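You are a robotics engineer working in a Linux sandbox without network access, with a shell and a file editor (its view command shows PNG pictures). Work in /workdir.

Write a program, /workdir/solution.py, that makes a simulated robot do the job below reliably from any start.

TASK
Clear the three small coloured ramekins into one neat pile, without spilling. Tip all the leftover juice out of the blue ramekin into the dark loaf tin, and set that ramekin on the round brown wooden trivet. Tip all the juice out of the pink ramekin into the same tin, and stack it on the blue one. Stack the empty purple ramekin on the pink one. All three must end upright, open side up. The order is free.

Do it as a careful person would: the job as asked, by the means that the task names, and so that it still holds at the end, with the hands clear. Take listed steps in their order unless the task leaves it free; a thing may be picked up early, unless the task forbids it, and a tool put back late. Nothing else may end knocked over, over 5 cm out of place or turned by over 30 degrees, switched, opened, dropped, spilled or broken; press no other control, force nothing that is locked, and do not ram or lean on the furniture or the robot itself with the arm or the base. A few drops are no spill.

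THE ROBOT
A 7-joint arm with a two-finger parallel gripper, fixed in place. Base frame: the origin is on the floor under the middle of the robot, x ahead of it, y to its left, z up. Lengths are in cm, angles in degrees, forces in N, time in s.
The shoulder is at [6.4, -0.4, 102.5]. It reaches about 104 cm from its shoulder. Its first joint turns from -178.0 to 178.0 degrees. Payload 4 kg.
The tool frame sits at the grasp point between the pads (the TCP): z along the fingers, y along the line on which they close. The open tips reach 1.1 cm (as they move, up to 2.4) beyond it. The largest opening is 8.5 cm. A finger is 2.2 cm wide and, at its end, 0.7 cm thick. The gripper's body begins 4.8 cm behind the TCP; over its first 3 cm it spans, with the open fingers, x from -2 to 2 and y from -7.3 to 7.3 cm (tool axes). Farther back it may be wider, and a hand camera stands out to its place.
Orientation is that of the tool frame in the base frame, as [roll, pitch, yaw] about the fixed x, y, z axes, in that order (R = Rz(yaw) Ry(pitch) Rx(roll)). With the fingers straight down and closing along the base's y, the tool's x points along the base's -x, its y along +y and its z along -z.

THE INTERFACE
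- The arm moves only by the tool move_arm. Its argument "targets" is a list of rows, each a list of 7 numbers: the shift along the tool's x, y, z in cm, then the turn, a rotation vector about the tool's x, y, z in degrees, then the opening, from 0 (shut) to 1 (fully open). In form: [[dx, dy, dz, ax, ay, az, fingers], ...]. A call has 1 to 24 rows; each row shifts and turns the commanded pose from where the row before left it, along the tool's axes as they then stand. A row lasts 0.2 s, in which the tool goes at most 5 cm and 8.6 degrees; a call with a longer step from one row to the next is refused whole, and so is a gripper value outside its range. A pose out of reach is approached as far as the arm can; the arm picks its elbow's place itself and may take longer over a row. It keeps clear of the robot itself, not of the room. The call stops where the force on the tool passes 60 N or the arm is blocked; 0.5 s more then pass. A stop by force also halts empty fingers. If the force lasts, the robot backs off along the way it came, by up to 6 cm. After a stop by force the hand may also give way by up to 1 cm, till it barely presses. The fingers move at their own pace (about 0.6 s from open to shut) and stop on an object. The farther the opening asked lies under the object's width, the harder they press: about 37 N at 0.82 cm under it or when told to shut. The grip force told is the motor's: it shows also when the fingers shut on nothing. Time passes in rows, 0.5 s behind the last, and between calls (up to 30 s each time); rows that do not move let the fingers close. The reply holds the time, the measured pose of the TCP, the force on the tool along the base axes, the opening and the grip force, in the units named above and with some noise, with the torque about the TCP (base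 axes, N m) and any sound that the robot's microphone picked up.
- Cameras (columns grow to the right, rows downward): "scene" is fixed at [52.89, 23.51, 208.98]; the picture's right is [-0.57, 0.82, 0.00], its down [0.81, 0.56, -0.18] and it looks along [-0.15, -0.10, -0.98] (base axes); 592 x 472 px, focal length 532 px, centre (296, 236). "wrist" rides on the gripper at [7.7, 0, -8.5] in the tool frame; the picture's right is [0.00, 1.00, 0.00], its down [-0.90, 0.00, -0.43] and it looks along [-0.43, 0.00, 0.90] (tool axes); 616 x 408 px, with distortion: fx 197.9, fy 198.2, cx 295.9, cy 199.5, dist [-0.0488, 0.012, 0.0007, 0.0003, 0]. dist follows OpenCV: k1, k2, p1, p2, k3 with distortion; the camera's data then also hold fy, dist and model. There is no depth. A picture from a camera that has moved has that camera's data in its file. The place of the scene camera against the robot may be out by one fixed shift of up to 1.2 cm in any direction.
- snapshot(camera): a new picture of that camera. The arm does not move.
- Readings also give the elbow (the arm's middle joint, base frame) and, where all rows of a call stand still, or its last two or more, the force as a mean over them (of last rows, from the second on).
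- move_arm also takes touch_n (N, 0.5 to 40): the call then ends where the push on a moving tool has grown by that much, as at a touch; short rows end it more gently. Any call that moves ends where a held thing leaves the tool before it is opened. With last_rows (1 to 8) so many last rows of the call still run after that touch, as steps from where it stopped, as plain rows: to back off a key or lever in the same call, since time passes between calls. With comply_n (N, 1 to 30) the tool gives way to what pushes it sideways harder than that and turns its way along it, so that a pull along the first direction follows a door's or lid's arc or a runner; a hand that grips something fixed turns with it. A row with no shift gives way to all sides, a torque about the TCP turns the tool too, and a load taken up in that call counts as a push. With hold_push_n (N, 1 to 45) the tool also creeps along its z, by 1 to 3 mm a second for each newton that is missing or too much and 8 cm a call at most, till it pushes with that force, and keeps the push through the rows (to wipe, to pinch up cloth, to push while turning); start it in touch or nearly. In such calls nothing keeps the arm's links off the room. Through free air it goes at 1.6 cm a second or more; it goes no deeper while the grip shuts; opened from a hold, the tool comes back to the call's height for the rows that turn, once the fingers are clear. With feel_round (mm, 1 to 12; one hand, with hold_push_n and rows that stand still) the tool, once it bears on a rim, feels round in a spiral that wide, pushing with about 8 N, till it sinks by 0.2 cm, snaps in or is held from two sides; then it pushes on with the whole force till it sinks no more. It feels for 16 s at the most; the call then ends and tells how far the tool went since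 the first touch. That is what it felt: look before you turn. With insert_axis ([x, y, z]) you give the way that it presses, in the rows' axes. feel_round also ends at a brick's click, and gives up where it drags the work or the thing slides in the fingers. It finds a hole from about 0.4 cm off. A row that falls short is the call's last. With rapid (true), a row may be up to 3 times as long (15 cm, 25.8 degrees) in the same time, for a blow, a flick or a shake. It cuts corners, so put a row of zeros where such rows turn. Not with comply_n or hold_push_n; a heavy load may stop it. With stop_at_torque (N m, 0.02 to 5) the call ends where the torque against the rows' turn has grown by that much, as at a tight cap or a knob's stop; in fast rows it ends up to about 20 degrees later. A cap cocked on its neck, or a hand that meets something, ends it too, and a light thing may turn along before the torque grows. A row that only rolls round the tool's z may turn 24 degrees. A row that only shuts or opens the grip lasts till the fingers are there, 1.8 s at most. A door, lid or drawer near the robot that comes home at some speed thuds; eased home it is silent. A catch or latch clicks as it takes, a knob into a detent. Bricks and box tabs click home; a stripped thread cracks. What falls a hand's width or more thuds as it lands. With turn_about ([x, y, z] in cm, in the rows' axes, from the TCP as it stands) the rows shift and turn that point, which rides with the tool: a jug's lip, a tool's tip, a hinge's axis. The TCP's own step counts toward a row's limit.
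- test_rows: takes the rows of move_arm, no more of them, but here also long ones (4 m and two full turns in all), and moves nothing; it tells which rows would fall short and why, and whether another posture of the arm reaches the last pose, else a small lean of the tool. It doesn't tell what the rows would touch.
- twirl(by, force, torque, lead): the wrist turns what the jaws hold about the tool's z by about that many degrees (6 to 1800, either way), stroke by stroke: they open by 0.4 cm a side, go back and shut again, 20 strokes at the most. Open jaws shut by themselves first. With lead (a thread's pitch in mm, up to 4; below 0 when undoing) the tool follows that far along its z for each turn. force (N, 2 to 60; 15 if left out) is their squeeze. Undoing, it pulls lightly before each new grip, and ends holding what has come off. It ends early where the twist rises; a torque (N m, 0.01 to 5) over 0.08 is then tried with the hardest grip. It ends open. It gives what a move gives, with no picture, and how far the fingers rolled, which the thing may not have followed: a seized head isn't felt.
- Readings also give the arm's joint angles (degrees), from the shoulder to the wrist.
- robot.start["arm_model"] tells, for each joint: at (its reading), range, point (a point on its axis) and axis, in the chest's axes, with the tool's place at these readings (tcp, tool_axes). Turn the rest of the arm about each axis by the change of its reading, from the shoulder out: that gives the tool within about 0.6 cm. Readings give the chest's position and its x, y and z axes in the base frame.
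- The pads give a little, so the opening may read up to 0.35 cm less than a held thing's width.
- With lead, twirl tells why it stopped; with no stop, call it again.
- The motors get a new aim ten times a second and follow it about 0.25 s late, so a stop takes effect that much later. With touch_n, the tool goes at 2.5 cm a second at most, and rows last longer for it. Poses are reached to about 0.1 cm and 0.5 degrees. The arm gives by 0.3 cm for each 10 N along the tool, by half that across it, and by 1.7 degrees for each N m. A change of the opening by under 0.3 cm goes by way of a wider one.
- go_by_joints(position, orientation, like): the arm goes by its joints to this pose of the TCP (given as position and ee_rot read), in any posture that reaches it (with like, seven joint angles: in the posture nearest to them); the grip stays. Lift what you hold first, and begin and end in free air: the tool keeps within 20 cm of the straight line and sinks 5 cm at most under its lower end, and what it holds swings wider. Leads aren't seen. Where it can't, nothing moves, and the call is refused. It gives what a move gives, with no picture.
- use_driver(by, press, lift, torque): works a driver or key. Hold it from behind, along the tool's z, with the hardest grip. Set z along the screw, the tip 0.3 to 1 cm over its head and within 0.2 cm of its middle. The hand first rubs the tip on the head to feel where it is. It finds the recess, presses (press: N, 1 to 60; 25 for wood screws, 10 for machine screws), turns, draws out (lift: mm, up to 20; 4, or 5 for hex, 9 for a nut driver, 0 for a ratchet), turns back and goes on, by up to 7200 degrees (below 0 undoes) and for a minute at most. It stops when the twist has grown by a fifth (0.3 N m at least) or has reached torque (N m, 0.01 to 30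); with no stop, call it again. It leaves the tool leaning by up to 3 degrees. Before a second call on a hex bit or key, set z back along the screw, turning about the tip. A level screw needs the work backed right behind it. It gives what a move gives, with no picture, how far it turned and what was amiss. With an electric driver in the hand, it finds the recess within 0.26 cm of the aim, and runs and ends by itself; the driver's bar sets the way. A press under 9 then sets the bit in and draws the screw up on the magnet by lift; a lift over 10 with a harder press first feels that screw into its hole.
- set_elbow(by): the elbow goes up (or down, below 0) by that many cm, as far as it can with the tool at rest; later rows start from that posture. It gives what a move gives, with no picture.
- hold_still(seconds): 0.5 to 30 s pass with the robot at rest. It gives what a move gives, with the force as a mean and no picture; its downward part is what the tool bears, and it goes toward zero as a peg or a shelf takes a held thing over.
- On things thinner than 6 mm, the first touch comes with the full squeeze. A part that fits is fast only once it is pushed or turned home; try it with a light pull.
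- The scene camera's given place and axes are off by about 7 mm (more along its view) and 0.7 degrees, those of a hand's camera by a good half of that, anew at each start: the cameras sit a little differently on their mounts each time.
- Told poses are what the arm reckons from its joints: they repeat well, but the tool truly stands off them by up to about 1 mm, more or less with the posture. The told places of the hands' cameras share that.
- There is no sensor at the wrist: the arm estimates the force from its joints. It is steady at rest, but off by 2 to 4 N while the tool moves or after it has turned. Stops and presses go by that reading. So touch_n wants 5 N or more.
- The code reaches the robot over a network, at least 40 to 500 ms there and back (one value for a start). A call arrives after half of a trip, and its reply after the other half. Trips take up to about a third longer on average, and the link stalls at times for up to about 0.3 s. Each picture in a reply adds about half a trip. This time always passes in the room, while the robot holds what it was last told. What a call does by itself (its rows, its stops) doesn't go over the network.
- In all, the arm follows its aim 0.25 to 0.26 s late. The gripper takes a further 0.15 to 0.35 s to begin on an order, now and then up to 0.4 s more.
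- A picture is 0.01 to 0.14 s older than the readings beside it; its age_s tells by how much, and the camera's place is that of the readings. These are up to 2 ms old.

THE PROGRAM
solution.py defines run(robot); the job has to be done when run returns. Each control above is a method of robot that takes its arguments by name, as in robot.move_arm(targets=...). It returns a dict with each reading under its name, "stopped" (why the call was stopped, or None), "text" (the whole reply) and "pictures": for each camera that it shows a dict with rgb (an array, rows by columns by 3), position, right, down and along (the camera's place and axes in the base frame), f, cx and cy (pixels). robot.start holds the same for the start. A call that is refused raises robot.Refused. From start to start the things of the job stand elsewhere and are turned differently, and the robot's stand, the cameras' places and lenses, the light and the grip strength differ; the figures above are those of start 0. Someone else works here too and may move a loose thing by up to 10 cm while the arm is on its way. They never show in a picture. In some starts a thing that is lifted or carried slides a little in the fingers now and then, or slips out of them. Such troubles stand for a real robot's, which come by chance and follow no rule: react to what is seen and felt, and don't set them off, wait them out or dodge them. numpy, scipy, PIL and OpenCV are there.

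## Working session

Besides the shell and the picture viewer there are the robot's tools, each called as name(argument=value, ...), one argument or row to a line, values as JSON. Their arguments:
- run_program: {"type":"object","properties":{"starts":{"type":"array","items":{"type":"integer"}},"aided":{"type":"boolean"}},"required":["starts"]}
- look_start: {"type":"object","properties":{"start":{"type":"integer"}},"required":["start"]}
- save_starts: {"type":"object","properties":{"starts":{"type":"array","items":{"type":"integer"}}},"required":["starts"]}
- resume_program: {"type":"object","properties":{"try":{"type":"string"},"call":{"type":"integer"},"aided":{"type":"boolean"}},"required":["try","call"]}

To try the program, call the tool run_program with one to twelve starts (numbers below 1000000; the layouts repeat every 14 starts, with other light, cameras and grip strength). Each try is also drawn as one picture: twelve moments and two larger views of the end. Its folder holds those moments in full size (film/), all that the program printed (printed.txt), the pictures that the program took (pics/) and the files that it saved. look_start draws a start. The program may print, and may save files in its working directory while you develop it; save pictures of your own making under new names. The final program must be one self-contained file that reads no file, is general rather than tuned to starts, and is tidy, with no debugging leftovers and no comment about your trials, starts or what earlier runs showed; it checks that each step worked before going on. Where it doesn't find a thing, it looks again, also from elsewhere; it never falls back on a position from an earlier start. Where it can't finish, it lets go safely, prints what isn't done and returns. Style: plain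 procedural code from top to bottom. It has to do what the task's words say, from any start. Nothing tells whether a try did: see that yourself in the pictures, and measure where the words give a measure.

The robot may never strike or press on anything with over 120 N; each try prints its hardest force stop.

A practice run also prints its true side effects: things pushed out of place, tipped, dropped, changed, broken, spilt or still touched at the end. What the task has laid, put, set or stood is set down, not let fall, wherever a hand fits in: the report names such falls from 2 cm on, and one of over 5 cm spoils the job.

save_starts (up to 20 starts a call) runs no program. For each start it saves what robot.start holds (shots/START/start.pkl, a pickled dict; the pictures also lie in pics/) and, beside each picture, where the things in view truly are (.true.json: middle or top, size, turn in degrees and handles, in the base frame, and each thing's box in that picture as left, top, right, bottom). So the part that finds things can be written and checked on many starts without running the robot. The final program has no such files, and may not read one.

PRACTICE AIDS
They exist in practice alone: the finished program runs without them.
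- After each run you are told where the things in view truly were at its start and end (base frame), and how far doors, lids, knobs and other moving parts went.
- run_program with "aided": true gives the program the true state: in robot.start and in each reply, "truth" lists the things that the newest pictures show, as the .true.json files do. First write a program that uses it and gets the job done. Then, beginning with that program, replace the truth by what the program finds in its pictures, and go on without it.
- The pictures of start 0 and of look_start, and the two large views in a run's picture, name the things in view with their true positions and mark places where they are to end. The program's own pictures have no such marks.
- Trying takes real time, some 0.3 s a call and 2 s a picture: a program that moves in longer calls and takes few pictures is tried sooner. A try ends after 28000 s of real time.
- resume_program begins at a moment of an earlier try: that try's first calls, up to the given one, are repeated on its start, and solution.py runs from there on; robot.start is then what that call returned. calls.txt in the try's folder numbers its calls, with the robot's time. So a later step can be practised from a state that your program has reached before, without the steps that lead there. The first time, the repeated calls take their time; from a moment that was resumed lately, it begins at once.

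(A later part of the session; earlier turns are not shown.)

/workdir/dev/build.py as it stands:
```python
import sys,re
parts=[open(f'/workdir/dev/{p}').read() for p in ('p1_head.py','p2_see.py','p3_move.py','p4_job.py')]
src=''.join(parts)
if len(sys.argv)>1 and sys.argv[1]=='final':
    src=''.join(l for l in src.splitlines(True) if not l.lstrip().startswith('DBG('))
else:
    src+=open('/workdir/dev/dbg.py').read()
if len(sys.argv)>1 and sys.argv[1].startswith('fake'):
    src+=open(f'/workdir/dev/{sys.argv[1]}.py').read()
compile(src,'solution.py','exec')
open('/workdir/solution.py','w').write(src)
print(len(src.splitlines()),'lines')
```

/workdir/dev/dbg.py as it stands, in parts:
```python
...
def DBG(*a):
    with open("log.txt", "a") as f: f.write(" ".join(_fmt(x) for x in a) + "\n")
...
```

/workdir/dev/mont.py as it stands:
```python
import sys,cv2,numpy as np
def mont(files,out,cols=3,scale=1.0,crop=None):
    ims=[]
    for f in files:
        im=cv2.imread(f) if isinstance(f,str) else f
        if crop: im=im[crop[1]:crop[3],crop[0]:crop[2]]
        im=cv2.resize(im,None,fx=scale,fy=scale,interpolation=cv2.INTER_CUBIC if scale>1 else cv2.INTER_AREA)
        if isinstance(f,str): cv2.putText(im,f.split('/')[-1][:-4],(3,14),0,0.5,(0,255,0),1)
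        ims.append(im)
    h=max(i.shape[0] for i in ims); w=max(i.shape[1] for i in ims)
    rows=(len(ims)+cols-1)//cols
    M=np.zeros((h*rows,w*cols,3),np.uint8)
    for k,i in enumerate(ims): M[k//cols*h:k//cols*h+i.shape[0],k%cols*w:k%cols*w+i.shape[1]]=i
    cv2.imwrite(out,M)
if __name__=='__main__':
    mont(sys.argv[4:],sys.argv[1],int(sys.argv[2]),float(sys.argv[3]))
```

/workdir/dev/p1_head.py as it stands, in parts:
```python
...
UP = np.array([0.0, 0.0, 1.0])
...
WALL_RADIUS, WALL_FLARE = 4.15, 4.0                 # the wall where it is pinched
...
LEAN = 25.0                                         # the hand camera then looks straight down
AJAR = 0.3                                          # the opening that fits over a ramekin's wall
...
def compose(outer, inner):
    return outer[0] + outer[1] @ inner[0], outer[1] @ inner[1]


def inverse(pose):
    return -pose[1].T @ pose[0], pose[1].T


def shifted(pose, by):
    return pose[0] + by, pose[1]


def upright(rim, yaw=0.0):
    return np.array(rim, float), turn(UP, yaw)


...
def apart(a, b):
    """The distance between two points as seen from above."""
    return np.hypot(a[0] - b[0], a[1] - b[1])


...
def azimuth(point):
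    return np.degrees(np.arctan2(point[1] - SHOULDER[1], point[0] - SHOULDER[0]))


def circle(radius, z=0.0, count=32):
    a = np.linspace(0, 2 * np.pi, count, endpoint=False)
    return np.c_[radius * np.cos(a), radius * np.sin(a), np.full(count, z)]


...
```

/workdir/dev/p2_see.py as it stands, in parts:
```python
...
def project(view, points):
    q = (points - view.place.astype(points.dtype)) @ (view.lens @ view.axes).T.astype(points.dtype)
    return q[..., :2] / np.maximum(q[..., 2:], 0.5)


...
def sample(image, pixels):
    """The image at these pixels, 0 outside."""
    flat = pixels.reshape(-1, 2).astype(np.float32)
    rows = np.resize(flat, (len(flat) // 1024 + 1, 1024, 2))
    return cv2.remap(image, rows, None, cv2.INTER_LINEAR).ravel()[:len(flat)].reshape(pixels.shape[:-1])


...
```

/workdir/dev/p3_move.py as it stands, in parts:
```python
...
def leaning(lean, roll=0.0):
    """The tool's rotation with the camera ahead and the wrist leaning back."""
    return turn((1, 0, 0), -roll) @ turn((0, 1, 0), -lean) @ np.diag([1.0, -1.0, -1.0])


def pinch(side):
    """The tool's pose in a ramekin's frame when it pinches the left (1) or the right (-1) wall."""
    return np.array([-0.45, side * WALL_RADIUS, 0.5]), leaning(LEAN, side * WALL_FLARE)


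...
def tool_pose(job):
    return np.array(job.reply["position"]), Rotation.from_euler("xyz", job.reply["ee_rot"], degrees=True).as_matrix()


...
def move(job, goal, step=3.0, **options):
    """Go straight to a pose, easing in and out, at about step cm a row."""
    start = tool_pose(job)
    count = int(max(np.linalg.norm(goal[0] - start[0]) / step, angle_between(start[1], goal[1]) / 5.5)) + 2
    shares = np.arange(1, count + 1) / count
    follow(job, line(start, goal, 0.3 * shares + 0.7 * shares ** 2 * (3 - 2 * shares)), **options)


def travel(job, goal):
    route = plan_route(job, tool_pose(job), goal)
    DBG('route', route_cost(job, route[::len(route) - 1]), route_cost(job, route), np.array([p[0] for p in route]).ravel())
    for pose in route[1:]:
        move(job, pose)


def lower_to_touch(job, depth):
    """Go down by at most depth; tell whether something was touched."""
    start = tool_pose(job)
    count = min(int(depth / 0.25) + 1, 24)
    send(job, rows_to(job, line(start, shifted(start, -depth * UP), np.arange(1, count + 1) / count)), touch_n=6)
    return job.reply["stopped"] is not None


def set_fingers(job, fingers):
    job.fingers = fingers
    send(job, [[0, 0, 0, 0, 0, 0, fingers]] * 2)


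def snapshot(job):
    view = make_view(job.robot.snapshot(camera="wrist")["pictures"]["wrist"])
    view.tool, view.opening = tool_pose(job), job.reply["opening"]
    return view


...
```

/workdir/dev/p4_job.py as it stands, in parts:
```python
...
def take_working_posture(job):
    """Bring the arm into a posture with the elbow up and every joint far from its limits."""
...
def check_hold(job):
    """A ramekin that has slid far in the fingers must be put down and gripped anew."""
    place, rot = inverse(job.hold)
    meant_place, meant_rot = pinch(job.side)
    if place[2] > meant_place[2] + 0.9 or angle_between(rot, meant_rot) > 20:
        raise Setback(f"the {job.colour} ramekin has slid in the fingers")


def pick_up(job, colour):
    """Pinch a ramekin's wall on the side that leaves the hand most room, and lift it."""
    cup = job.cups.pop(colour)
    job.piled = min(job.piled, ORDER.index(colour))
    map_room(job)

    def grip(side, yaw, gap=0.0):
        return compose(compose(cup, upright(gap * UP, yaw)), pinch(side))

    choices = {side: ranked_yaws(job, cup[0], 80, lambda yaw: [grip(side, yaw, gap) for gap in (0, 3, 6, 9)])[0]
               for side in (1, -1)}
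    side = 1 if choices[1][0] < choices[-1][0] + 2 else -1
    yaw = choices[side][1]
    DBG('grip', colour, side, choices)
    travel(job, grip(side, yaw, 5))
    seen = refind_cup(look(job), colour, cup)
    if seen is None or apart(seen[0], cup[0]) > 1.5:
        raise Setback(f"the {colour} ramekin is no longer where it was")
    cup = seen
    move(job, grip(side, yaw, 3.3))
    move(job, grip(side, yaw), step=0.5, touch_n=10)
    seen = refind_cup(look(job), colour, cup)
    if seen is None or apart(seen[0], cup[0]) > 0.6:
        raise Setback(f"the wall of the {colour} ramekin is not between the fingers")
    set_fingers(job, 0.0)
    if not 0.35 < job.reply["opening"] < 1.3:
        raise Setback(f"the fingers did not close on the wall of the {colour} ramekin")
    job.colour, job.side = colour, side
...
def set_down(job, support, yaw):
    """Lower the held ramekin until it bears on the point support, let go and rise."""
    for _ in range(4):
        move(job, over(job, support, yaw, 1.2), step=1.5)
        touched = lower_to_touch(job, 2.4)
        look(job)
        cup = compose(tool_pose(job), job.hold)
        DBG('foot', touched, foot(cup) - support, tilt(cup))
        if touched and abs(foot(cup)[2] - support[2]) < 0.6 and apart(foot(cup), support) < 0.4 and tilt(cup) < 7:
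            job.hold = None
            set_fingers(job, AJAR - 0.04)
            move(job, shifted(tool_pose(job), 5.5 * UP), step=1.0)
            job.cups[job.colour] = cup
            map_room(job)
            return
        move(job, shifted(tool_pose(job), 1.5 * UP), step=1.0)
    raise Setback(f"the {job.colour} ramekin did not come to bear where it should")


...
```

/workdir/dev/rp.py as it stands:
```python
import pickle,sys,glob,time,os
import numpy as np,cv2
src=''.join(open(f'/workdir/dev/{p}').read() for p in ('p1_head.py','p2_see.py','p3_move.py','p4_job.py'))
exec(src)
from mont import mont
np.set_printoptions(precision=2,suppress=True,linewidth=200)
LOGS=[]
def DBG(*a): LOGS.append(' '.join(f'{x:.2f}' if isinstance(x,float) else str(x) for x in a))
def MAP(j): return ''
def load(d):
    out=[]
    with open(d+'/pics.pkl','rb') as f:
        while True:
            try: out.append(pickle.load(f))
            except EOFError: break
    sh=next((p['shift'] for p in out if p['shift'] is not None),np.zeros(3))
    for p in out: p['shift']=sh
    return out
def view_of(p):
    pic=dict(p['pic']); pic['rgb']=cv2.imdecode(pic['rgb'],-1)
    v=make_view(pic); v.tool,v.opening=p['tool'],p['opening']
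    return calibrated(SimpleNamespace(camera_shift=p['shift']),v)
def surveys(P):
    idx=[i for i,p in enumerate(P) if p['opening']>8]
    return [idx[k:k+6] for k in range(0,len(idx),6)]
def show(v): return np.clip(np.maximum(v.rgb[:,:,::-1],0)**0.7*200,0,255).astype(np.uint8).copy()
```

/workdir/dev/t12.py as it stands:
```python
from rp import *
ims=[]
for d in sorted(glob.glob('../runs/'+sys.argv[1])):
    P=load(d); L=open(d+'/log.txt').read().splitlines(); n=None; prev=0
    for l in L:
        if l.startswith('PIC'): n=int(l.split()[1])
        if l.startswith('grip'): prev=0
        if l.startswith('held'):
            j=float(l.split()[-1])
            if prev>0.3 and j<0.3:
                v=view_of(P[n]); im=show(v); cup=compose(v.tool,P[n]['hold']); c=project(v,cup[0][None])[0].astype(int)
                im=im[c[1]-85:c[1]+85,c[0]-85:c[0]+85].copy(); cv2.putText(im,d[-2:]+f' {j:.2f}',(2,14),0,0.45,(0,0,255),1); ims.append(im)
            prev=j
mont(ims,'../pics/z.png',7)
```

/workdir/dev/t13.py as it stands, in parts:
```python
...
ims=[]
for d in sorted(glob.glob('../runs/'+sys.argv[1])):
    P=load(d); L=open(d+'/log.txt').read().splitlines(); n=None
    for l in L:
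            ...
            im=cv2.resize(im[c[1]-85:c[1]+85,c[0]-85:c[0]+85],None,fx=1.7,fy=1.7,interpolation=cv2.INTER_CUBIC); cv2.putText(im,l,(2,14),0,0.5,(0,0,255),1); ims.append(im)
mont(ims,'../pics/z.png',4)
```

```bash
cd /workdir; for s in 115 119 122; do echo == $s; grep -E "^(PIC|sent|SETB|survey|grip)" runs/011_start$s/log.txt | sed 's/  */ /g' | cut -c1-175 | grep -B6 -A0 "^SETB"; grep "^survey" runs/011_start$s/log.txt | sed 's/  */ /g' | cut -c1-220; done; cd dev; cat > t14.py <<'E'
from rp import *
ims=[]
for d in sys.argv[1:]:
    d='../runs/'+d
    P=load(d); L=open(d+'/log.txt').read().splitlines(); n=None
    for l in L:
        if l.startswith('PIC'): n=int(l.split()[1])
        if l.startswith('SETB') and 'slipped' in l and 'purple' not in l:
            for i in (n,n+1,n+4):
                v=view_of(P[i]); im=show(v)
                pt=P[n]['tool'][0]+P[n]['tool'][1]@[0,4,0]
                c=project(v,np.array([[pt[0],pt[1],93.]]))[0].astype(int); h=100 if i==n else 70
                im=cv2.copyMakeBorder(im,200,200,200,200,0)[c[1]-h+200:c[1]+h+200,c[0]-h+200:c[0]+h+200]
                im=cv2.resize(im,(330,330),interpolation=cv2.INTER_CUBIC); cv2.putText(im,d[-3:]+f' {i}',(2,14),0,0.5,(0,0,255),1); ims.append(im)
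mont(ims,'../pics/z.png',3)
E
python3 t14.py 011_start115 011_start119 011_start122
```

```text
== 115
PIC 22 
sent 2 {} t=141.4 p=[42.3, -2.19, 99.36] op=2.52 F=[0.6, 0.3, -2.0] q=[21, -4, 15, 127, 20, 35, -30] el=144 
sent 8 {touch_n: 10} t=144.0 p=[42.4, -2.14, 96.06] op=2.52 F=[0.3, -0.4, 2.4] q=[20, 0, 15, 131, 22, 28, -31] el=145 
PIC 23 
sent 2 {} t=146.4 p=[42.41, -2.1, 96.1] op=0.71 F=[-0.3, -0.4, 2.3] q=[20, 0, 16, 131, 21, 28, -31] el=145 
sent 8 {} t=149.2 p=[42.4, -2.06, 105.58] op=0.0 F=[-0.6, -1.0, -1.3] q=[21, -8, 14, 118, 17, 48, -25] el=144 STOP stopped in row 8: the held thing left the tool; the commande
SETBACK the pink ramekin slipped out of the fingers
survey blue [ 43.25 27.5 145. ] [ 52.8 -37.8 92.8] {blue: ([65.98 -3.04 95.65] 0.07), pink: ([41.98 -6.64 95.61] 0.04), purple: ([ 44.81 -20.64 95.62] 0.05)} 
survey pink [ 43.25 27.5 145. ] [ 52.8 -37.8 92.8] {blue: ([ 52.7 -38.11 97.48] 0.05), pink: ([42.01 -6.66 95.6 ] 0.05), purple: ([ 44.83 -20.67 95.62] 0.03)} 
survey pink [ 43.25 27.5 145. ] [ 52.8 -37.8 92.8] {blue: ([ 52.74 -38.14 97.49] 0.04), pink: ([43.08 -1.59 95.58] 0.04), purple: ([ 44.81 -20.67 95.61] 0.04)} 
survey purple [ 43.25 27.5 145. ] [ 52.8 -37.8 92.8] {pink: ([ 52.57 -38.3 102.19] 0.13), purple: ([ 44.84 -20.68 95.62] 0.05)} 
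survey None [ 43.25 27.5 145. ] [ 52.8 -37.8 92.8] {purple: ([ 52.43 -38.26 106.82] 0.08)} 
== 119
PIC 6 
sent 2 {} t=36.2 p=[69.59, -0.77, 99.38] op=2.52 F=[-3.4, 0.8, 0.2] q=[2, 30, 4, 81, -2, 44, 9] el=139 
sent 8 {touch_n: 10} t=38.6 p=[69.61, -0.77, 96.16] op=2.52 F=[-0.1, -1.4, 0.2] q=[2, 32, 4, 85, -2, 38, 9] el=138 
PIC 7 
sent 2 {} t=40.7 p=[69.63, -0.75, 96.08] op=0.76 F=[-1.0, -1.2, 0.2] q=[2, 32, 4, 85, -2, 38, 9] el=138 
sent 8 {} t=43.5 p=[69.59, -0.72, 105.62] op=0.0 F=[0.6, -0.4, 0.2] q=[3, 28, 5, 74, -2, 53, 8] el=140 STOP stopped in row 8: the held thing left the tool; the commanded pose 
SETBACK the blue ramekin slipped out of the fingers
--
PIC 46 
sent 2 {} t=267.8 p=[41.03, -30.66, 99.4] op=2.55 F=[-0.1, -1.4, 0.7] q=[-7, 10, 34, 113, 2, 34, -7] el=144 
sent 8 {touch_n: 10} t=270.2 p=[40.93, -30.75, 96.13] op=2.55 F=[-0.2, 0.2, 1.8] q=[-10, 13, 32, 116, -1, 28, -4] el=143 
PIC 47 
sent 2 {} t=272.5 p=[40.97, -30.73, 96.0] op=0.73 F=[-0.7, -0.1, 0.3] q=[-10, 13, 32, 117, -2, 27, -4] el=143 
sent 8 {} t=274.8 p=[40.94, -30.71, 103.81] op=0.0 F=[0.2, 1.9, 0.0] q=[-6, 7, 34, 108, 4, 42, -9] el=144 STOP stopped in row 8: the held thing left the tool; the commanded po
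SETBACK the purple ramekin slipped out of the fingers
survey blue [ 45.12 21.12 161. ] [ 53.4 -37. 92.8] {blue: ([70.57 -4.84 95.61] 0.15), pink: ([ 43.7 -14.65 95.59] 0.08), purple: ([ 38.49 -34.02 95.61] 0.08)} 
survey blue [ 45.12 21.12 161. ] [ 53.4 -37. 92.8] {blue: ([70.68 -1.19 95.6 ] 0.10), pink: ([ 43.7 -14.66 95.6 ] 0.09), purple: ([ 38.5 -34.01 95.61] 0.08)} 
survey pink [ 45.12 21.12 161. ] [ 53.4 -37. 92.8] {blue: ([ 53.09 -37.04 97.42] 0.08), pink: ([ 43.71 -14.65 95.6 ] 0.08), purple: ([ 38.5 -34.01 95.61] 0.07)} 
survey purple [ 45.12 21.12 161. ] [ 53.2 -36.8 92.8] {pink: ([ 53.14 -37.09 102.07] 0.22), purple: ([ 38.5 -34.03 95.61] 0.08)} 
survey purple [ 45.12 21.12 161. ] [ 53.2 -36.8 92.8] {pink: ([ 53.14 -37.08 102.09] 0.26), purple: ([ 38.49 -33.89 95.61] 0.09)} 
survey None [ 45.12 21.12 161. ] [ 53.4 -37. 92.8] {purple: ([ 53.25 -36.84 106.68] 0.15)} 
== 122
PIC 6 
sent 2 {} t=35.2 p=[58.66, 8.7, 99.45] op=2.51 F=[1.3, -1.8, -1.7] q=[16, 18, 3, 100, 9, 38, -12] el=142 
sent 8 {touch_n: 10} t=37.4 p=[58.58, 8.79, 96.17] op=2.51 F=[0.7, -0.5, 1.2] q=[16, 20, 4, 104, 10, 32, -14] el=142 
PIC 7 
sent 2 {} t=39.0 p=[58.57, 8.78, 96.19] op=0.73 F=[0.4, 0.1, 0.7] q=[16, 20, 4, 104, 10, 32, -14] el=142 
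sent 8 {} t=41.1 p=[58.55, 8.91, 104.53] op=0.0 F=[-0.7, 0.5, 1.4] q=[16, 15, 3, 95, 9, 46, -12] el=143 STOP stopped in row 8: the held thing left the tool; the commanded pose
SETBACK the blue ramekin slipped out of the fingers
survey blue [ 48.38 31.38 183. ] [ 58. -31.4 92.8] {blue: ([59.43 4.97 95.63] 0.05), pink: ([43.08 2.18 95.61] 0.05), purple: ([ 57.47 -10.55 95.58] 0.05)} 
survey blue [ 48.38 31.5 183. ] [ 58. -31.4 92.8] {blue: ([59.67 5.47 95.61] 0.04), pink: ([43.07 2.18 95.6 ] 0.05), purple: ([ 57.47 -10.54 95.57] 0.04)} 
survey pink [48.25 31.38 2. ] [ 58.2 -31.6 92.8] {blue: ([ 57.91 -31.62 97.38] 0.08), pink: ([43.07 2.18 95.57] 0.07), purple: ([ 57.48 -10.54 95.56] 0.05)} 
survey purple [ 48. 31.38 182. ] [ 58. -31.4 92.8] {pink: ([ 58.01 -31.78 101.93] 0.03), purple: ([ 57.48 -10.54 95.56] 0.05)} 
survey None [ 48.25 31.38 182. ] [ 58. -31.4 92.8] {purple: ([ 58.1 -31.6 106.53] 0.23)} 
```

View /workdir/pics/z.png

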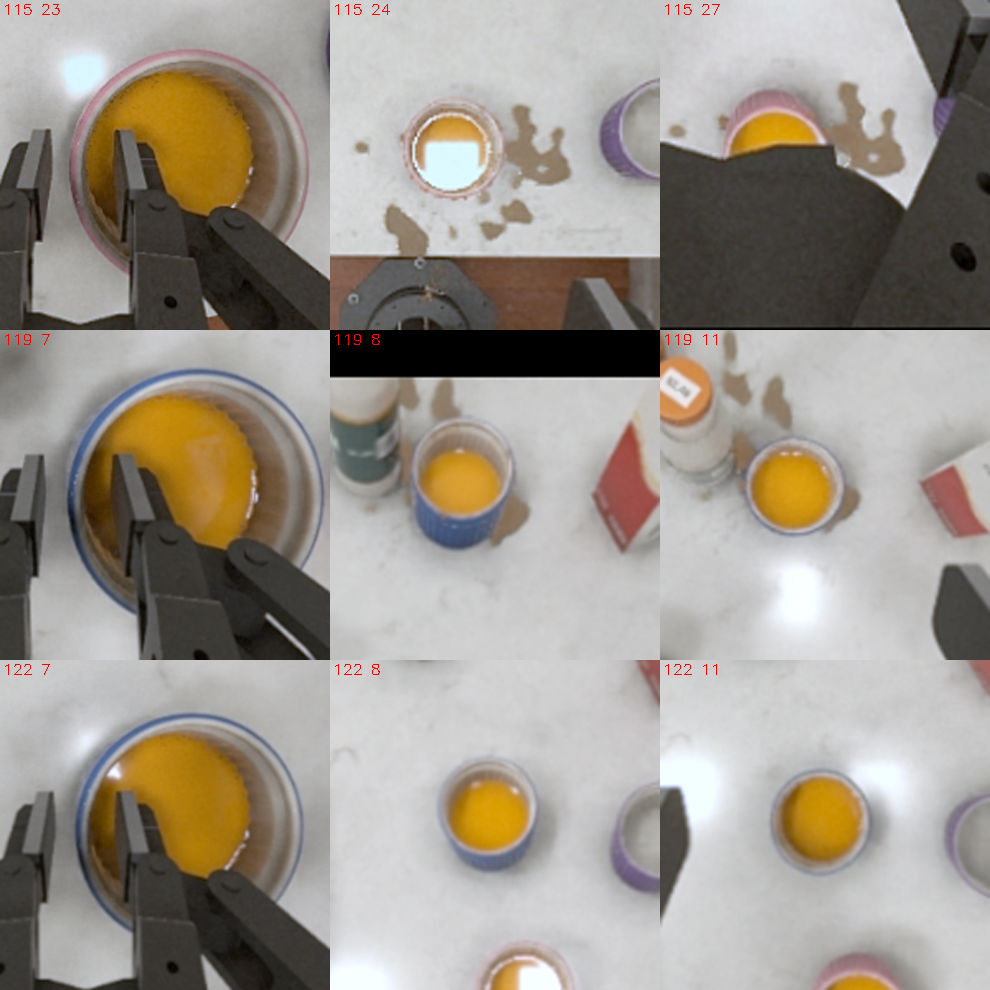

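```bash
cd /workdir/dev && cat > t15.py <<'E'
from rp import *
# depth of the juice under the rim, from the hover view: where the bright orange ends on the wall
for d in sorted(glob.glob('../runs/011*'))[:12]:
    P=load(d); S=surveys(P); out=[]
    L=open(d+'/log.txt').read().splitlines(); n=None; col=None; k=0
    for i,l in enumerate(L):
        if l.startswith('grip'): col=l.split()[1]; k=0
        if l.startswith('PIC'):
            n=int(l.split()[1]); k+=1
            if k==2 and col in('blue','pink') and L[i+1].startswith('fit'):
                c=np.array([float(x) for x in L[i+1].replace('[',' ').replace(']',' ').split()[2:5]])
                v=view_of(P[n]); im=(v.rgb[...,0]-v.rgb[...,2])/(v.rgb[...,0]+v.rgb[...,2]+0.02)
                best=[]
                for dep in np.arange(0.8,3.8,0.05):
                    R=3.95-0.07*dep
                    a,b=(project(v,c+circle(R+g,-dep,60)) for g in (-0.12,0.12))
                    f=(sample(v.free,a)>0.9)&(sample(v.free,b)>0.9)
                    best.append((np.mean((sample(im,a)-sample(im,b))[f]),dep))
                out.append(f'{col} {max(best)[1]:.2f}')
    print(d[-3:],out)
E
python3 t15.py; grep -n "" ../runs/011_start115/calls.txt | sed -n 50,66p;  sed -n 12,24p ../runs/011_start119/calls.txt
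```

```text
104 ['blue 1.10', 'pink 2.60']
106 ['blue 2.45', 'pink 1.10']
111 ['blue 2.40', 'pink 2.50']
113 ['blue 1.15', 'pink 2.60']
114 ['blue 1.05', 'pink 2.55']
115 ['blue 2.90', 'pink 2.30', 'pink 2.45']
116 ['blue 2.85', 'pink 2.60']
119 ['blue 1.10', 'blue 2.55', 'pink 1.05']
121 ['blue 2.50', 'pink 2.55']
122 ['blue 2.90', 'blue 2.85', 'pink 2.70']
123 ['blue 2.70', 'pink 1.05']
126 ['blue 3.00', 'pink 2.50']
50:50 114.5 s move_arm
51:51 114.8 s snapshot
52:52 118.1 s move_arm
53:53 118.5 s snapshot
54:54 120.2 s move_arm
55:55 120.6 s snapshot
56:56 122.5 s move_arm
57:57 122.9 s snapshot
58:58 139.2 s move_arm
59:59 139.9 s snapshot
60:60 141.4 s move_arm
61:61 144.0 s move_arm
62:62 144.4 s snapshot
63:63 146.4 s move_arm
64:64 149.2 s move_arm
65:65 151.2 s move_arm
66:66 153.5 s move_arm
12 19.8 s move_arm
13 20.1 s snapshot
14 34.5 s move_arm
15 34.8 s snapshot
16 36.2 s move_arm
17 38.6 s move_arm
18 38.9 s snapshot
19 40.7 s move_arm
20 43.5 s move_arm
21 45.0 s move_arm
22 47.2 s move_arm
23 51.0 s move_arm
24 52.7 s move_arm
```

```bash
cd /workdir/dev && mkdir -p v1 && cp p1_head.py p2_see.py p3_move.py p4_job.py v1/ && python3 - <<'E'
s=open('p3_move.py').read()
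s=s.replace("np.array([-0.45, side * WALL_RADIUS, 0.5])","np.array([-0.45, side * WALL_RADIUS, -0.6])")
open('p3_move.py','w').write(s)
s=open('p4_job.py').read()
s=s.replace("for gap in (0, 3, 6, 9)])[0]","for gap in (0, 3, 6, 10)])[0]")
s=s.replace("travel(job, grip(side, yaw, 5))","travel(job, grip(side, yaw, 6))")
s=s.replace("move(job, grip(side, yaw, 3.3))","move(job, grip(side, yaw, 4.4))")
s=s.replace("5.5 * UP), step=1.0)","6.5 * UP), step=1.0)")
s=s.replace("meant_place[2] + 0.9","meant_place[2] + 1.2")
open('p4_job.py','w').write(s)
E
diff v1/p4_job.py p4_job.py | grep "^>"; python3 build.py
```

```text
>     if place[2] > meant_place[2] + 1.2 or angle_between(rot, meant_rot) > 20:
>     choices = {side: ranked_yaws(job, cup[0], 80, lambda yaw: [grip(side, yaw, gap) for gap in (0, 3, 6, 10)])[0]
>     travel(job, grip(side, yaw, 6))
>     move(job, grip(side, yaw, 4.4))
>             move(job, shifted(tool_pose(job), 6.5 * UP), step=1.0)
>         move(job, shifted(tool_pose(job), 6.5 * UP), step=1.0)
930 lines
```

run_program(
  starts=[115,119,122,50],
  aided=true,
)

```text
start 115: the program ran to its end; ended at 293 s after 136 calls; force stops 0; side effects: none; picture: runs/012_start115/film.png
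truly, at the start (base frame, cm): ramekin middle [66.2, -2.6, 93.3], turned -167.0 degrees; loaf tin middle [43.2, 28.9, 94.5], turned -35.0 degrees; wood slice trivet top [53.0, -37.0, 92.8], turned -90.0 degrees; ramekin middle [42.1, -6.2, 93.3], turned 111.0 degrees; ramekin middle [44.9, -20.0, 93.3], turned -85.0 degrees; lid middle [70.3, -18.5, 114.1], turned -152.0 degrees; wood slice trivet middle [53.0, -37.0, 91.9], turned -90.0 degrees; cream carton middle [70.3, -18.5, 102.6], turned -152.0 degrees
truly, at the end (base frame, cm): ramekin middle [52.5, -37.1, 95.1], turned 156.0 degrees; loaf tin middle [43.2, 28.9, 94.5], turned -35.0 degrees; wood slice trivet top [53.0, -37.0, 92.8], turned -90.0 degrees; ramekin middle [52.3, -37.3, 99.7], turned 61.0 degrees; ramekin middle [52.4, -37.1, 104.3], turned -99.0 degrees; lid middle [70.3, -18.5, 114.1], turned -152.0 degrees; orange bottle cap middle [74.3, 7.3, 108.5], turned 178.0 degrees; orange bottle cap middle [79.0, 13.4, 108.5], turned -128.0 degrees; cream carton middle [70.3, -18.5, 102.6], turned -152.0 degrees; small milk bottle middle [74.3, 7.3, 100.0], turned 178.0 degrees; small milk bottle middle [79.0, 13.4, 100.0], turned -128.0 degrees; orange bottle cap middle [85.8, 12.2, 94.1], turned -165.0 degrees
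truly, parts that move: top right drawer unit drawer slides from 0 (shut) to 475 (open) mm: 0 at the start, 0 to 0 on the way, 0 at the end; blender speed dial turns from 0 (shut) to 170 (open) degrees: 0 at the start, 0 to 0 on the way, 0 at the end
Done: the juice is in the tin and the three ramekins are piled on the trivet.

start 119: the program ran to its end; ended at 263 s after 130 calls; force stops 0; side effects: none; picture: runs/012_start119/film.png
truly, at the start (base frame, cm): ramekin middle [70.4, -4.9, 93.3], turned 166.0 degrees; loaf tin middle [44.9, 21.7, 94.5], turned 161.0 degrees; wood slice trivet top [53.0, -37.0, 92.8], turned -90.0 degrees; ramekin middle [43.5, -14.6, 93.3], turned 9.0 degrees; ramekin middle [38.2, -33.9, 93.3], turned -105.0 degrees; wood slice trivet middle [53.0, -37.0, 91.9], turned -90.0 degrees; lid middle [70.3, -18.5, 114.1], turned -152.0 degrees
truly, at the end (base frame, cm): ramekin middle [52.9, -37.0, 95.1], turned 126.0 degrees; loaf tin middle [44.9, 21.7, 94.5], turned 161.0 degrees; wood slice trivet top [53.0, -37.0, 92.8], turned -90.0 degrees; ramekin middle [52.8, -37.0, 99.7], turned -4.0 degrees; ramekin middle [52.9, -37.0, 104.3], turned -98.0 degrees; lid middle [70.3, -18.5, 114.1], turned -152.0 degrees; orange bottle cap middle [74.3, 7.3, 108.5], turned 178.0 degrees; orange bottle cap middle [79.0, 13.3, 108.5], turned -128.0 degrees; cream carton middle [70.3, -18.5, 102.6], turned -152.0 degrees; small milk bottle middle [74.3, 7.3, 100.0], turned 178.0 degrees; small milk bottle middle [79.0, 13.3, 100.0], turned -128.0 degrees; orange bottle cap middle [85.8, 12.1, 94.1], turned -165.0 degrees
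truly, parts that move: blender speed dial turns from 0 (shut) to 170 (open) degrees: 0 at the start, 0 to 0 on the way, 0 at the end
Done: the juice is in the tin and the three ramekins are piled on the trivet.

start 122: the program ran to its end; ended at 312 s after 172 calls; force stops 0; side effects: none; picture: runs/012_start122/film.png
truly, at the start (base frame, cm): ramekin middle [59.4, 4.7, 93.3], turned 31.0 degrees; loaf tin middle [47.9, 31.5, 94.5], turned 3.0 degrees; wood slice trivet top [58.0, -32.0, 92.8], turned -90.0 degrees; ramekin middle [43.1, 2.0, 93.3], turned 46.0 degrees; ramekin middle [57.4, -10.8, 93.3], turned 131.0 degrees; lid middle [75.3, -13.5, 114.1], turned -152.0 degrees; cream carton middle [75.3, -13.5, 102.6], turned -152.0 degrees
truly, at the end (base frame, cm): ramekin middle [57.7, -32.0, 95.1], turned -4.0 degrees; loaf tin middle [47.9, 31.5, 94.5], turned 3.0 degrees; ramekin middle [57.7, -31.9, 99.7], turned 13.0 degrees; ramekin middle [57.7, -31.8, 104.3], turned 122.0 degrees; lid middle [75.3, -13.5, 114.1], turned -152.0 degrees; orange bottle cap middle [79.3, 12.3, 108.5], turned 178.0 degrees; cream carton middle [75.3, -13.5, 102.6], turned -152.0 degrees; orange bottle cap middle [84.0, 18.4, 108.5], turned -128.0 degrees; small milk bottle middle [79.3, 12.3, 100.0], turned 178.0 degrees; small milk bottle middle [84.0, 18.4, 100.0], turned -128.0 degrees; wood slice trivet middle [58.0, -32.0, 91.9], turned -90.0 degrees
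truly, parts that move: top right drawer unit drawer slides from 0 (shut) to 475 (open) mm: 0 at the start, 0 to 0 on the way, 0 at the end; second right drawer unit drawer slides from 0 (shut) to 475 (open) mm: 0 at the start, 0 to 0 on the way, 0 at the end; blender speed dial turns from 0 (shut) to 170 (open) degrees: 0 at the start, 0 to 0 on the way, 0 at the end
Setback: the purple ramekin is no longer where it was.
Setback: the purple ramekin slipped out of the fingers.
Done: the juice is in the tin and the three ramekins are piled on the trivet.

start 50: the program ran to its end; ended at 301 s after 153 calls; force stops 0; side effects: none; picture: runs/012_start50/film.png
truly, at the start (base frame, cm): ramekin middle [54.1, 9.4, 93.3], turned -23.0 degrees; loaf tin middle [50.1, 27.1, 94.5], turned -167.0 degrees; wood slice trivet top [53.0, -27.0, 92.8], turned -90.0 degrees; ramekin middle [42.9, -5.5, 93.3], turned -165.0 degrees; ramekin middle [58.5, -5.2, 93.3], turned 82.0 degrees; lid middle [70.3, -8.5, 114.1], turned -152.0 degrees; cream carton middle [70.3, -8.5, 102.6], turned -152.0 degrees; wood slice trivet middle [53.0, -27.0, 91.9], turned -90.0 degrees
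truly, at the end (base frame, cm): ramekin middle [52.9, -26.8, 95.1], turned -74.0 degrees; loaf tin middle [50.1, 27.1, 94.5], turned -167.0 degrees; ramekin middle [52.9, -26.7, 99.7], turned 175.0 degrees; ramekin middle [52.9, -26.8, 104.3], turned 61.0 degrees; lid middle [70.3, -8.5, 114.1], turned -152.0 degrees; cream carton middle [70.3, -8.5, 102.6], turned -152.0 degrees; orange bottle cap middle [74.3, 17.3, 108.5], turned 178.0 degrees; orange bottle cap middle [79.0, 23.3, 108.5], turned -128.0 degrees; small milk bottle middle [74.3, 17.3, 100.0], turned 178.0 degrees; blender speed dial middle [89.1, -22.4, 101.2], turned to 0.0 degrees (shut 0.0, open 170.0); small milk bottle middle [79.0, 23.3, 100.0], turned -128.0 degrees; wood slice trivet middle [53.0, -27.0, 91.9], turned -90.0 degrees
truly, parts that move: blender speed dial turns from 0 (shut) to 170 (open) degrees: 0 at the start, 0 to 0 on the way, 0 at the end
Setback: the blue ramekin slipped out of the fingers.
Done: the juice is in the tin and the three ramekins are piled on the trivet.
```

```bash
cd /workdir && python3 dev/st.py 012 | cut -c1-300; for s in 115 119 122 50; do echo == $s;  grep -E "^(held|grip|SETB|sent.*left the)" runs/012_start$s/log.txt | sed 's/  */ /g' | awk '/^held/{sub(/^held \[[^]]*\] /,""); sub(/ juice.*/,""); printf "%s; ",$0; next} {print ""; print substr($0,1,100)}'; echo; grep -A1 "^PIC" runs/012_start$s/log.txt >/dev/null; grep -oE "op=[01]\.[0-9]+" runs/012_start$s/log.txt | uniq | tr '\n' ' '; grep -h "^gap (" runs/012_start$s/log.txt | tr -d '()' | awk '{print $2}' | sort -g | head -3 | tr '\n' ' '; done; grep -B3 -A3 "^SETB.*slipped" runs/012_start50/log.txt | cut -c1-200;  grep "^survey" runs/012_start50/log.txt | head -2 | sed 's/  */ /g'; cd dev;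 python3 t12.py '012*'
```

```text
012_start50 el 130.0 |q| [ 59  50  53 131  98 101  69] q6min 25.0 tin 0.83 tv 0.7 |bl+1 c1.2 y21 SB:n slipped out of the fingers |bl+1 c1.3 y22 p0.7 |pi+1 c1.2 y-8 p0.2 |pu+1 c1.3 y-6
012_start115 el 133.0 |q| [ 65  45  50 130  96 105  72] q6min 24.0 tin 0.71 tv 0.67 |bl+1 c1.0 y-3 p0.5 |pi+1 c1.1 y-20 p0.5 slide0.2/5 slide0.2/8 |pu+1 c1.1 y-28 foot[0.11, -0.4, -0.04]
012_start119 el 134.0 |q| [ 42  42  34 131  91  98  73] q6min 24.0 tin 0.71 tv 0.7 |bl+1 c1.2 y6 p0.4 |pi+1 c1.1 y-21 p0.3 |pu+1 c1.1 y-46
012_start122 el 124.0 |q| [ 46  60  54 131  80  94  62] q6min 24.0 tin 0.75 tv 0.67 |bl+1 c1.1 y5 slide0.2/6 p0.8 slide0.2/11 foot[0.13, 0.19, 0.4] |pi+1 c1.1 y3 p0.2 |pu+1 c1.2 y-12 SB:in is no longer where it was |pu+1 c1.2 y-6 SB:n slipped out of the fingers |pu+1 c1.2 y-19
== 115

grip blue 1 {1: (1.03 -2.94), -1: (1.08 -12.94)}
[-0.22 0.13 0.06] [-1.88 -1.37 0.47]; [-0.23 0.15 -0.01] [-1.93 -1.39 0.47]; [-0.18 0.15 -0.01] [-2.76 -1.92 0.47]; [-0.38 0.15 -0.17] [-3.39 -6.34 0.57]; [-0.23 -0. 0.01] [-2.56 -6.52 0.49]; [-0.28 0.01 -0. ] [-1.64 -6.14 0.67]; [-0.28 0.06 0.01] [-1.97 -6.46 0.5 ]; 
grip pink 1 {1: (1.14 -20.45), -1: (1.13 -0.45)}
[-0.17 0.2 0.03] [-3.8 -0.06 0.08]; [-0.2 0.3 0.06] [-3.84 -0.37 0.09]; [-0.14 0.23 0.08] [-3.99 0.01 0.07]; [-0.25 0.25 -0.11] [-3.99 -5.23 0.27]; [-0.3 0.07 -0.2 ] [ -3.72 -13.57 0.57]; [-0.3 0.11 -0.15] [ -3.41 -14.25 0.54]; [-0.3 0.1 -0.16] [ -3.61 -14.12 0.63]; 
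grip purple 1 {1: (1.08 -28.00), -1: (1.07 -28.00)}
[-0.11 0.1 -0.07] [-3.4 1.55 0.6 ]; [-0.17 0.15 -0.02] [-3.93 1.2 0.62]; [-0.09 0.18 0.03] [-3.14 0.99 0.62]; [-0.11 0.2 0.11] [-5.86 -2.19 0.7 ]; [-0.21 0.1 -0.09] [-3.67 -2.56 1.06]; 
op=0.76 op=0.8 op=0.71 op=0.63 op=0.8 op=0.76 op=0.8 op=0.76 1.16 1.22 1.34 == 119

grip blue 1 {1: (1.17 5.71), -1: (2.30 -54.29)}
[-0.1 0.15 0.05] [-2.3 -0.73 -0.08]; [-0.08 0.12 0.01] [-2.34 -1.03 -0.03]; [-0.08 0.16 0.09] [-1.72 -1.18 -0.03]; [-0.08 0.07 -0.09] [-2.05 -5.64 0.1 ]; [-0.06 0.09 -0.09] [-2.16 -7.51 0.18]; [-0.04 0.09 -0.22] [ -1.52 -11.68 0.3 ]; [-0.05 0.07 -0.16] [ -1.73 -11.97 0.19]; 
grip pink 1 {1: (1.07 -21.23), -1: (1.09 -21.23)}
[-0.06 0.16 0.19] [-1.17 0.05 0.2 ]; [-0.04 0.16 0.18] [-1.04 -0.2 0.18]; [-0.06 0.09 0.14] [-1.11 -0.5 0.18]; [-0.05 0.09 0.07] [-1.22 -1.78 0.2 ]; [-0.04 0.12 -0.03] [-1.51 -5.03 0.35]; [-0.05 0.07 -0.03] [-1.13 -5.36 0.23]; [-0.04 0.1 -0.03] [-1.23 -5.14 0.22]; 
grip purple 1 {1: (1.09 -46.31), -1: (1.07 -46.31)}
[-0.14 0.15 -0.05] [-2.92 0.6 -0.05]; [-0.11 0.16 -0. ] [-3.21 0.46 -0.04]; [-0.12 0.18 0.03] [-2.17 0.57 -0.05]; [-0.11 0.17 -0.02] [-2.89 0.7 -0.06]; 
op=0.84 op=0.81 op=0.76 op=0.73 op=0.87 op=0.81 1.42 1.43 1.44 == 122

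grip blue 1 {1: (1.08 5.27), -1: (1.09 5.27)}
[-0.11 0.13 0.08] [-0.39 -3.1 -0.07]; [-0.06 0.01 -0.14] [-0.74 -9.07 -0.04]; [-0.12 0.08 0.02] [ 0.36 -9.03 0.05]; [-0.29 0.12 -0.11] [ 0.78 -19.65 0.15]; [-0.39 -0.05 -0.39] [ -0.85 -19.85 0.07]; [-0.41 -0.01 -0.22] [ -0.06 -18.21 0.19]; [-0.43 0.13 -0.03] [ 1.03 -18.73 0.37]; 
grip pink 1 {1: (1.13 3.34), -1: (1.14 3.34)}
[-0.11 0.02 0.23] [-0.38 -2.26 -0.35]; [-0.07 -0.05 0.03] [-0.9 -6.75 -0.52]; [-0.19 -0.03 0.09] [-0.63 -6.97 -0.5 ]; [-0.14 0.04 0.11] [-0.51 -7.05 -0.49]; [-0.25 -0.02 0.02] [-1.18 -6.44 -0.6 ]; [-0.26 -0. -0. ] [-1.11 -6.51 -0.6 ]; [-0.26 -0.02 0.06] [-0.73 -6.61 -0.57]; 
grip purple 1 {1: (1.19 -11.61), -1: (1.20 -11.61)}

SETBACK the purple ramekin is no longer where it was

grip purple 1 {1: (1.16 -6.02), -1: (1.16 -6.02)}
[-0.08 0.09 0.08] [-3.34 0.03 -0.24]; 
sent 11 {} t=243.7 p=[50.39, -25.87, 108.85] op=0.0 F=[-0.9, -1.2, -1.7] q=[-8, 11, 27, 93, -7, 53, 

SETBACK the purple ramekin slipped out of the fingers

grip purple 1 {1: (1.16 -18.54), -1: (1.20 -28.54)}
[-0.11 0.18 0.23] [-2.16 -0.47 -0.45]; [-0.17 0.13 0.11] [-3.22 -3.27 -0.2 ]; [-0.11 0.09 0.08] [-3.14 -2.6 -0.22]; [-0.11 0.1 0.02] [-3.89 -2.46 -0.24]; 
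op=0.79 op=0.76 op=0.69 op=0.63 op=0.56 op=0.82 op=0.79 op=0.76 op=0.82 op=0.0 op=0.82 op=0.79 1.37 1.38 1.38 == 50

grip blue 1 {1: (1.20 21.27), -1: (1.16 11.27)}

sent 8 {} t=46.5 p=[52.1, 13.21, 103.63] op=0.0 F=[-0.8, -0.7, -1.0] q=[13, 8, -4, 105, 4, 42, 2] el

SETBACK the blue ramekin slipped out of the fingers

grip blue 1 {1: (1.30 21.79), -1: (1.19 11.79)}
[-0.14 0.12 -0.05] [-3.32 -0.07 -0.3 ]; [-0.2 0.13 -0.02] [-4.02 -0.13 -0.09]; [-0.1 0.11 0.03] [-3.17 0.11 0.02]; [-0.13 0.13 -0.11] [-4.1 -2.44 0.15]; [-0.05 0.11 -0.17] [-3.22 -6.74 0.33]; [-0.09 0.09 -0.18] [-3.25 -6.56 0.38]; [-0.01 0.1 -0.15] [-3.54 -6.76 0.36]; 
grip pink 1 {1: (1.21 -8.26), -1: (1.21 -8.26)}
[-0.07 0.12 0.02] [-0.73 -0.7 -0. ]; [-0.22 0.08 0.01] [-1.18 -3.29 0. ]; [-0.14 0.05 -0.01] [-1.04 -3.05 0. ]; [-0.17 0.08 -0.04] [-0.95 -7.39 0.06]; [-0.13 0.11 -0.1 ] [-1.37 -7.13 0.04]; [-0.15 0.08 -0.08] [-1.13 -7.02 -0.02]; [-0.09 0.1 -0.03] [-0.85 -7.16 0. ]; 
grip purple 1 {1: (1.29 -5.52), -1: (1.31 -5.52)}
[-0.03 0.1 0.02] [-4.07 1.41 -0.06]; [0.04 0.12 0.02] [-3.29 -1.98 0.04]; [0.02 0.13 0.04] [-2.59 -2. -0.04]; [0.05 0.1 0.13] [-2.66 -2.07 -0.04]; 
op=0.88 op=0.0 op=0.83 op=0.81 op=0.83 op=0.81 op=0.73 op=0.88 op=0.81 1.30 1.35 1.38 sent 2 {} t=44.1 p=[52.14, 13.17, 94.99] op=0.88 F=[0.8, -2.0, -0.3] q=[14, 15, -3, 115, 6, 26, 0] el=143  
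gap (2.05 0)
sent 8 {} t=46.5 p=[52.1, 13.21, 103.63] op=0.0 F=[-0.8, -0.7, -1.0] q=[13, 8, -4, 105, 4, 42, 2] el=144  STOP stopped in row 8: the held thing left the tool; the commanded pose is now the measured on
SETBACK the blue ramekin slipped out of the fingers
sent 2 {} t=48.0 p=[52.1, 13.21, 103.63] op=2.6 F=[-1.1, -1.0, -1.3] q=[13, 8, -4, 105, 4, 42, 2] el=144  
gap (6.11 0)
sent 8 {} t=50.4 p=[52.14, 13.17, 110.16] op=2.6 F=[0.7, -3.1, -1.3] q=[13, 6, -4, 96, 3, 54, 3] el=144  
survey blue [49.75 26.88 14. ] [ 52.6 -26.6 92.8] {blue: ([54.02 9.57 95.56] 0.04), pink: ([42.71 -5.31 95.56] 0.04), purple: ([58.34 -5.03 95.5 ] 0.05)} 
survey blue [49.75 26.88 14. ] [ 52.6 -26.6 92.8] {blue: ([54.2 10.06 95.54] 0.05), pink: ([42.7 -5.32 95.54] 0.04), purple: ([58.34 -5.05 95.5 ] 0.04)} 
```

View /workdir/pics/z.png

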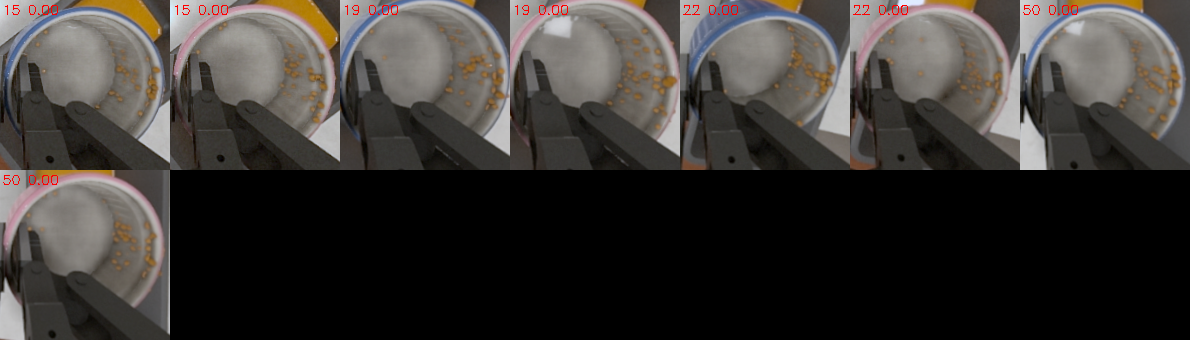

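```bash
cd /workdir/dev && cat > fake3.py <<'E'

VARIANTS = [(0.5, 25, -0.45), (-0.6, 25, -0.45), (-0.7, 0, 0.0)]
def run(robot):
    job = SimpleNamespace(robot=robot, reply=robot.start, fingers=AJAR, postured=False, camera_shift=None, misses=0,
        tin=None, trivet=None, cups={}, free_spots=[], clutter=None, room=None, colour="pink", side=1, hold=None, juice=0.0, piled=0)
    take_working_posture(job)
    def truth(near):
        T = [t for t in robot.snapshot(camera="wrist")["truth"] if t["name"] == "ramekin"]
        t = min(T, key=lambda t: apart(t["centre"], near))
        return np.array(t["centre"]) + 2.3 * UP, t.get("tilt", 0)
    move(job, (np.array([46.0, 0, 122]), leaning(LEAN)))
    home, _ = truth((47, 3))
    at = home
    first = int(abs(home[0]) * 10) % 3
    for n in range(24):
        z, lean, x = VARIANTS[(n + first) % 3]
        def grip(rim, gap=0.0):
            return compose(upright(rim + gap * UP, azimuth(home)), (np.array([x, WALL_RADIUS, z]), leaning(lean, WALL_FLARE)))
        try:
            job.hold = None
            move(job, grip(at, 9))
            at, t = truth(at)
            if t > 20 or at[2] > 96.5: DBG("EXP end", at, t); return
            move(job, grip(at, 4.6)); move(job, grip(at), step=0.8)
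            set_fingers(job, 0.0); op = job.reply["opening"]
            if op < 0.3: DBG("EXP miss"); set_fingers(job, AJAR); move(job, grip(at, 9)); continue
            job.hold = inverse(grip(np.zeros(3))); stage = "lift"
            move(job, grip(at, 9.4), step=1.5); op2 = job.reply["opening"]; stage = "carry"
            move(job, grip(home + (-4, 0, 0), 10)); move(job, grip(home, 9.4))
            seen, t = truth(home)
            DBG("EXP", n, (n + first) % 3, "held", op, op2, job.reply["opening"], seen - home - 9.4 * UP, t)
            stage = "down"
            move(job, grip(home, 2.5), step=1.5); lower_to_touch(job, 3.2)
            job.hold = None; set_fingers(job, AJAR); at = home
            move(job, shifted(tool_pose(job), 6.5 * UP), step=1.5)
        except Setback as e:
            job.hold = None
            zz = tool_pose(job)[0][2] - z - 95.6
            set_fingers(job, AJAR); move(job, shifted(tool_pose(job), 6.5 * UP), step=1.5)
            new, t = truth(at)
            DBG("EXP", n, (n + first) % 3, "OUT", stage, zz, new - at, t, str(e)[-20:])
            at = new
E
python3 build.py fake3
```

```text
972 lines
```

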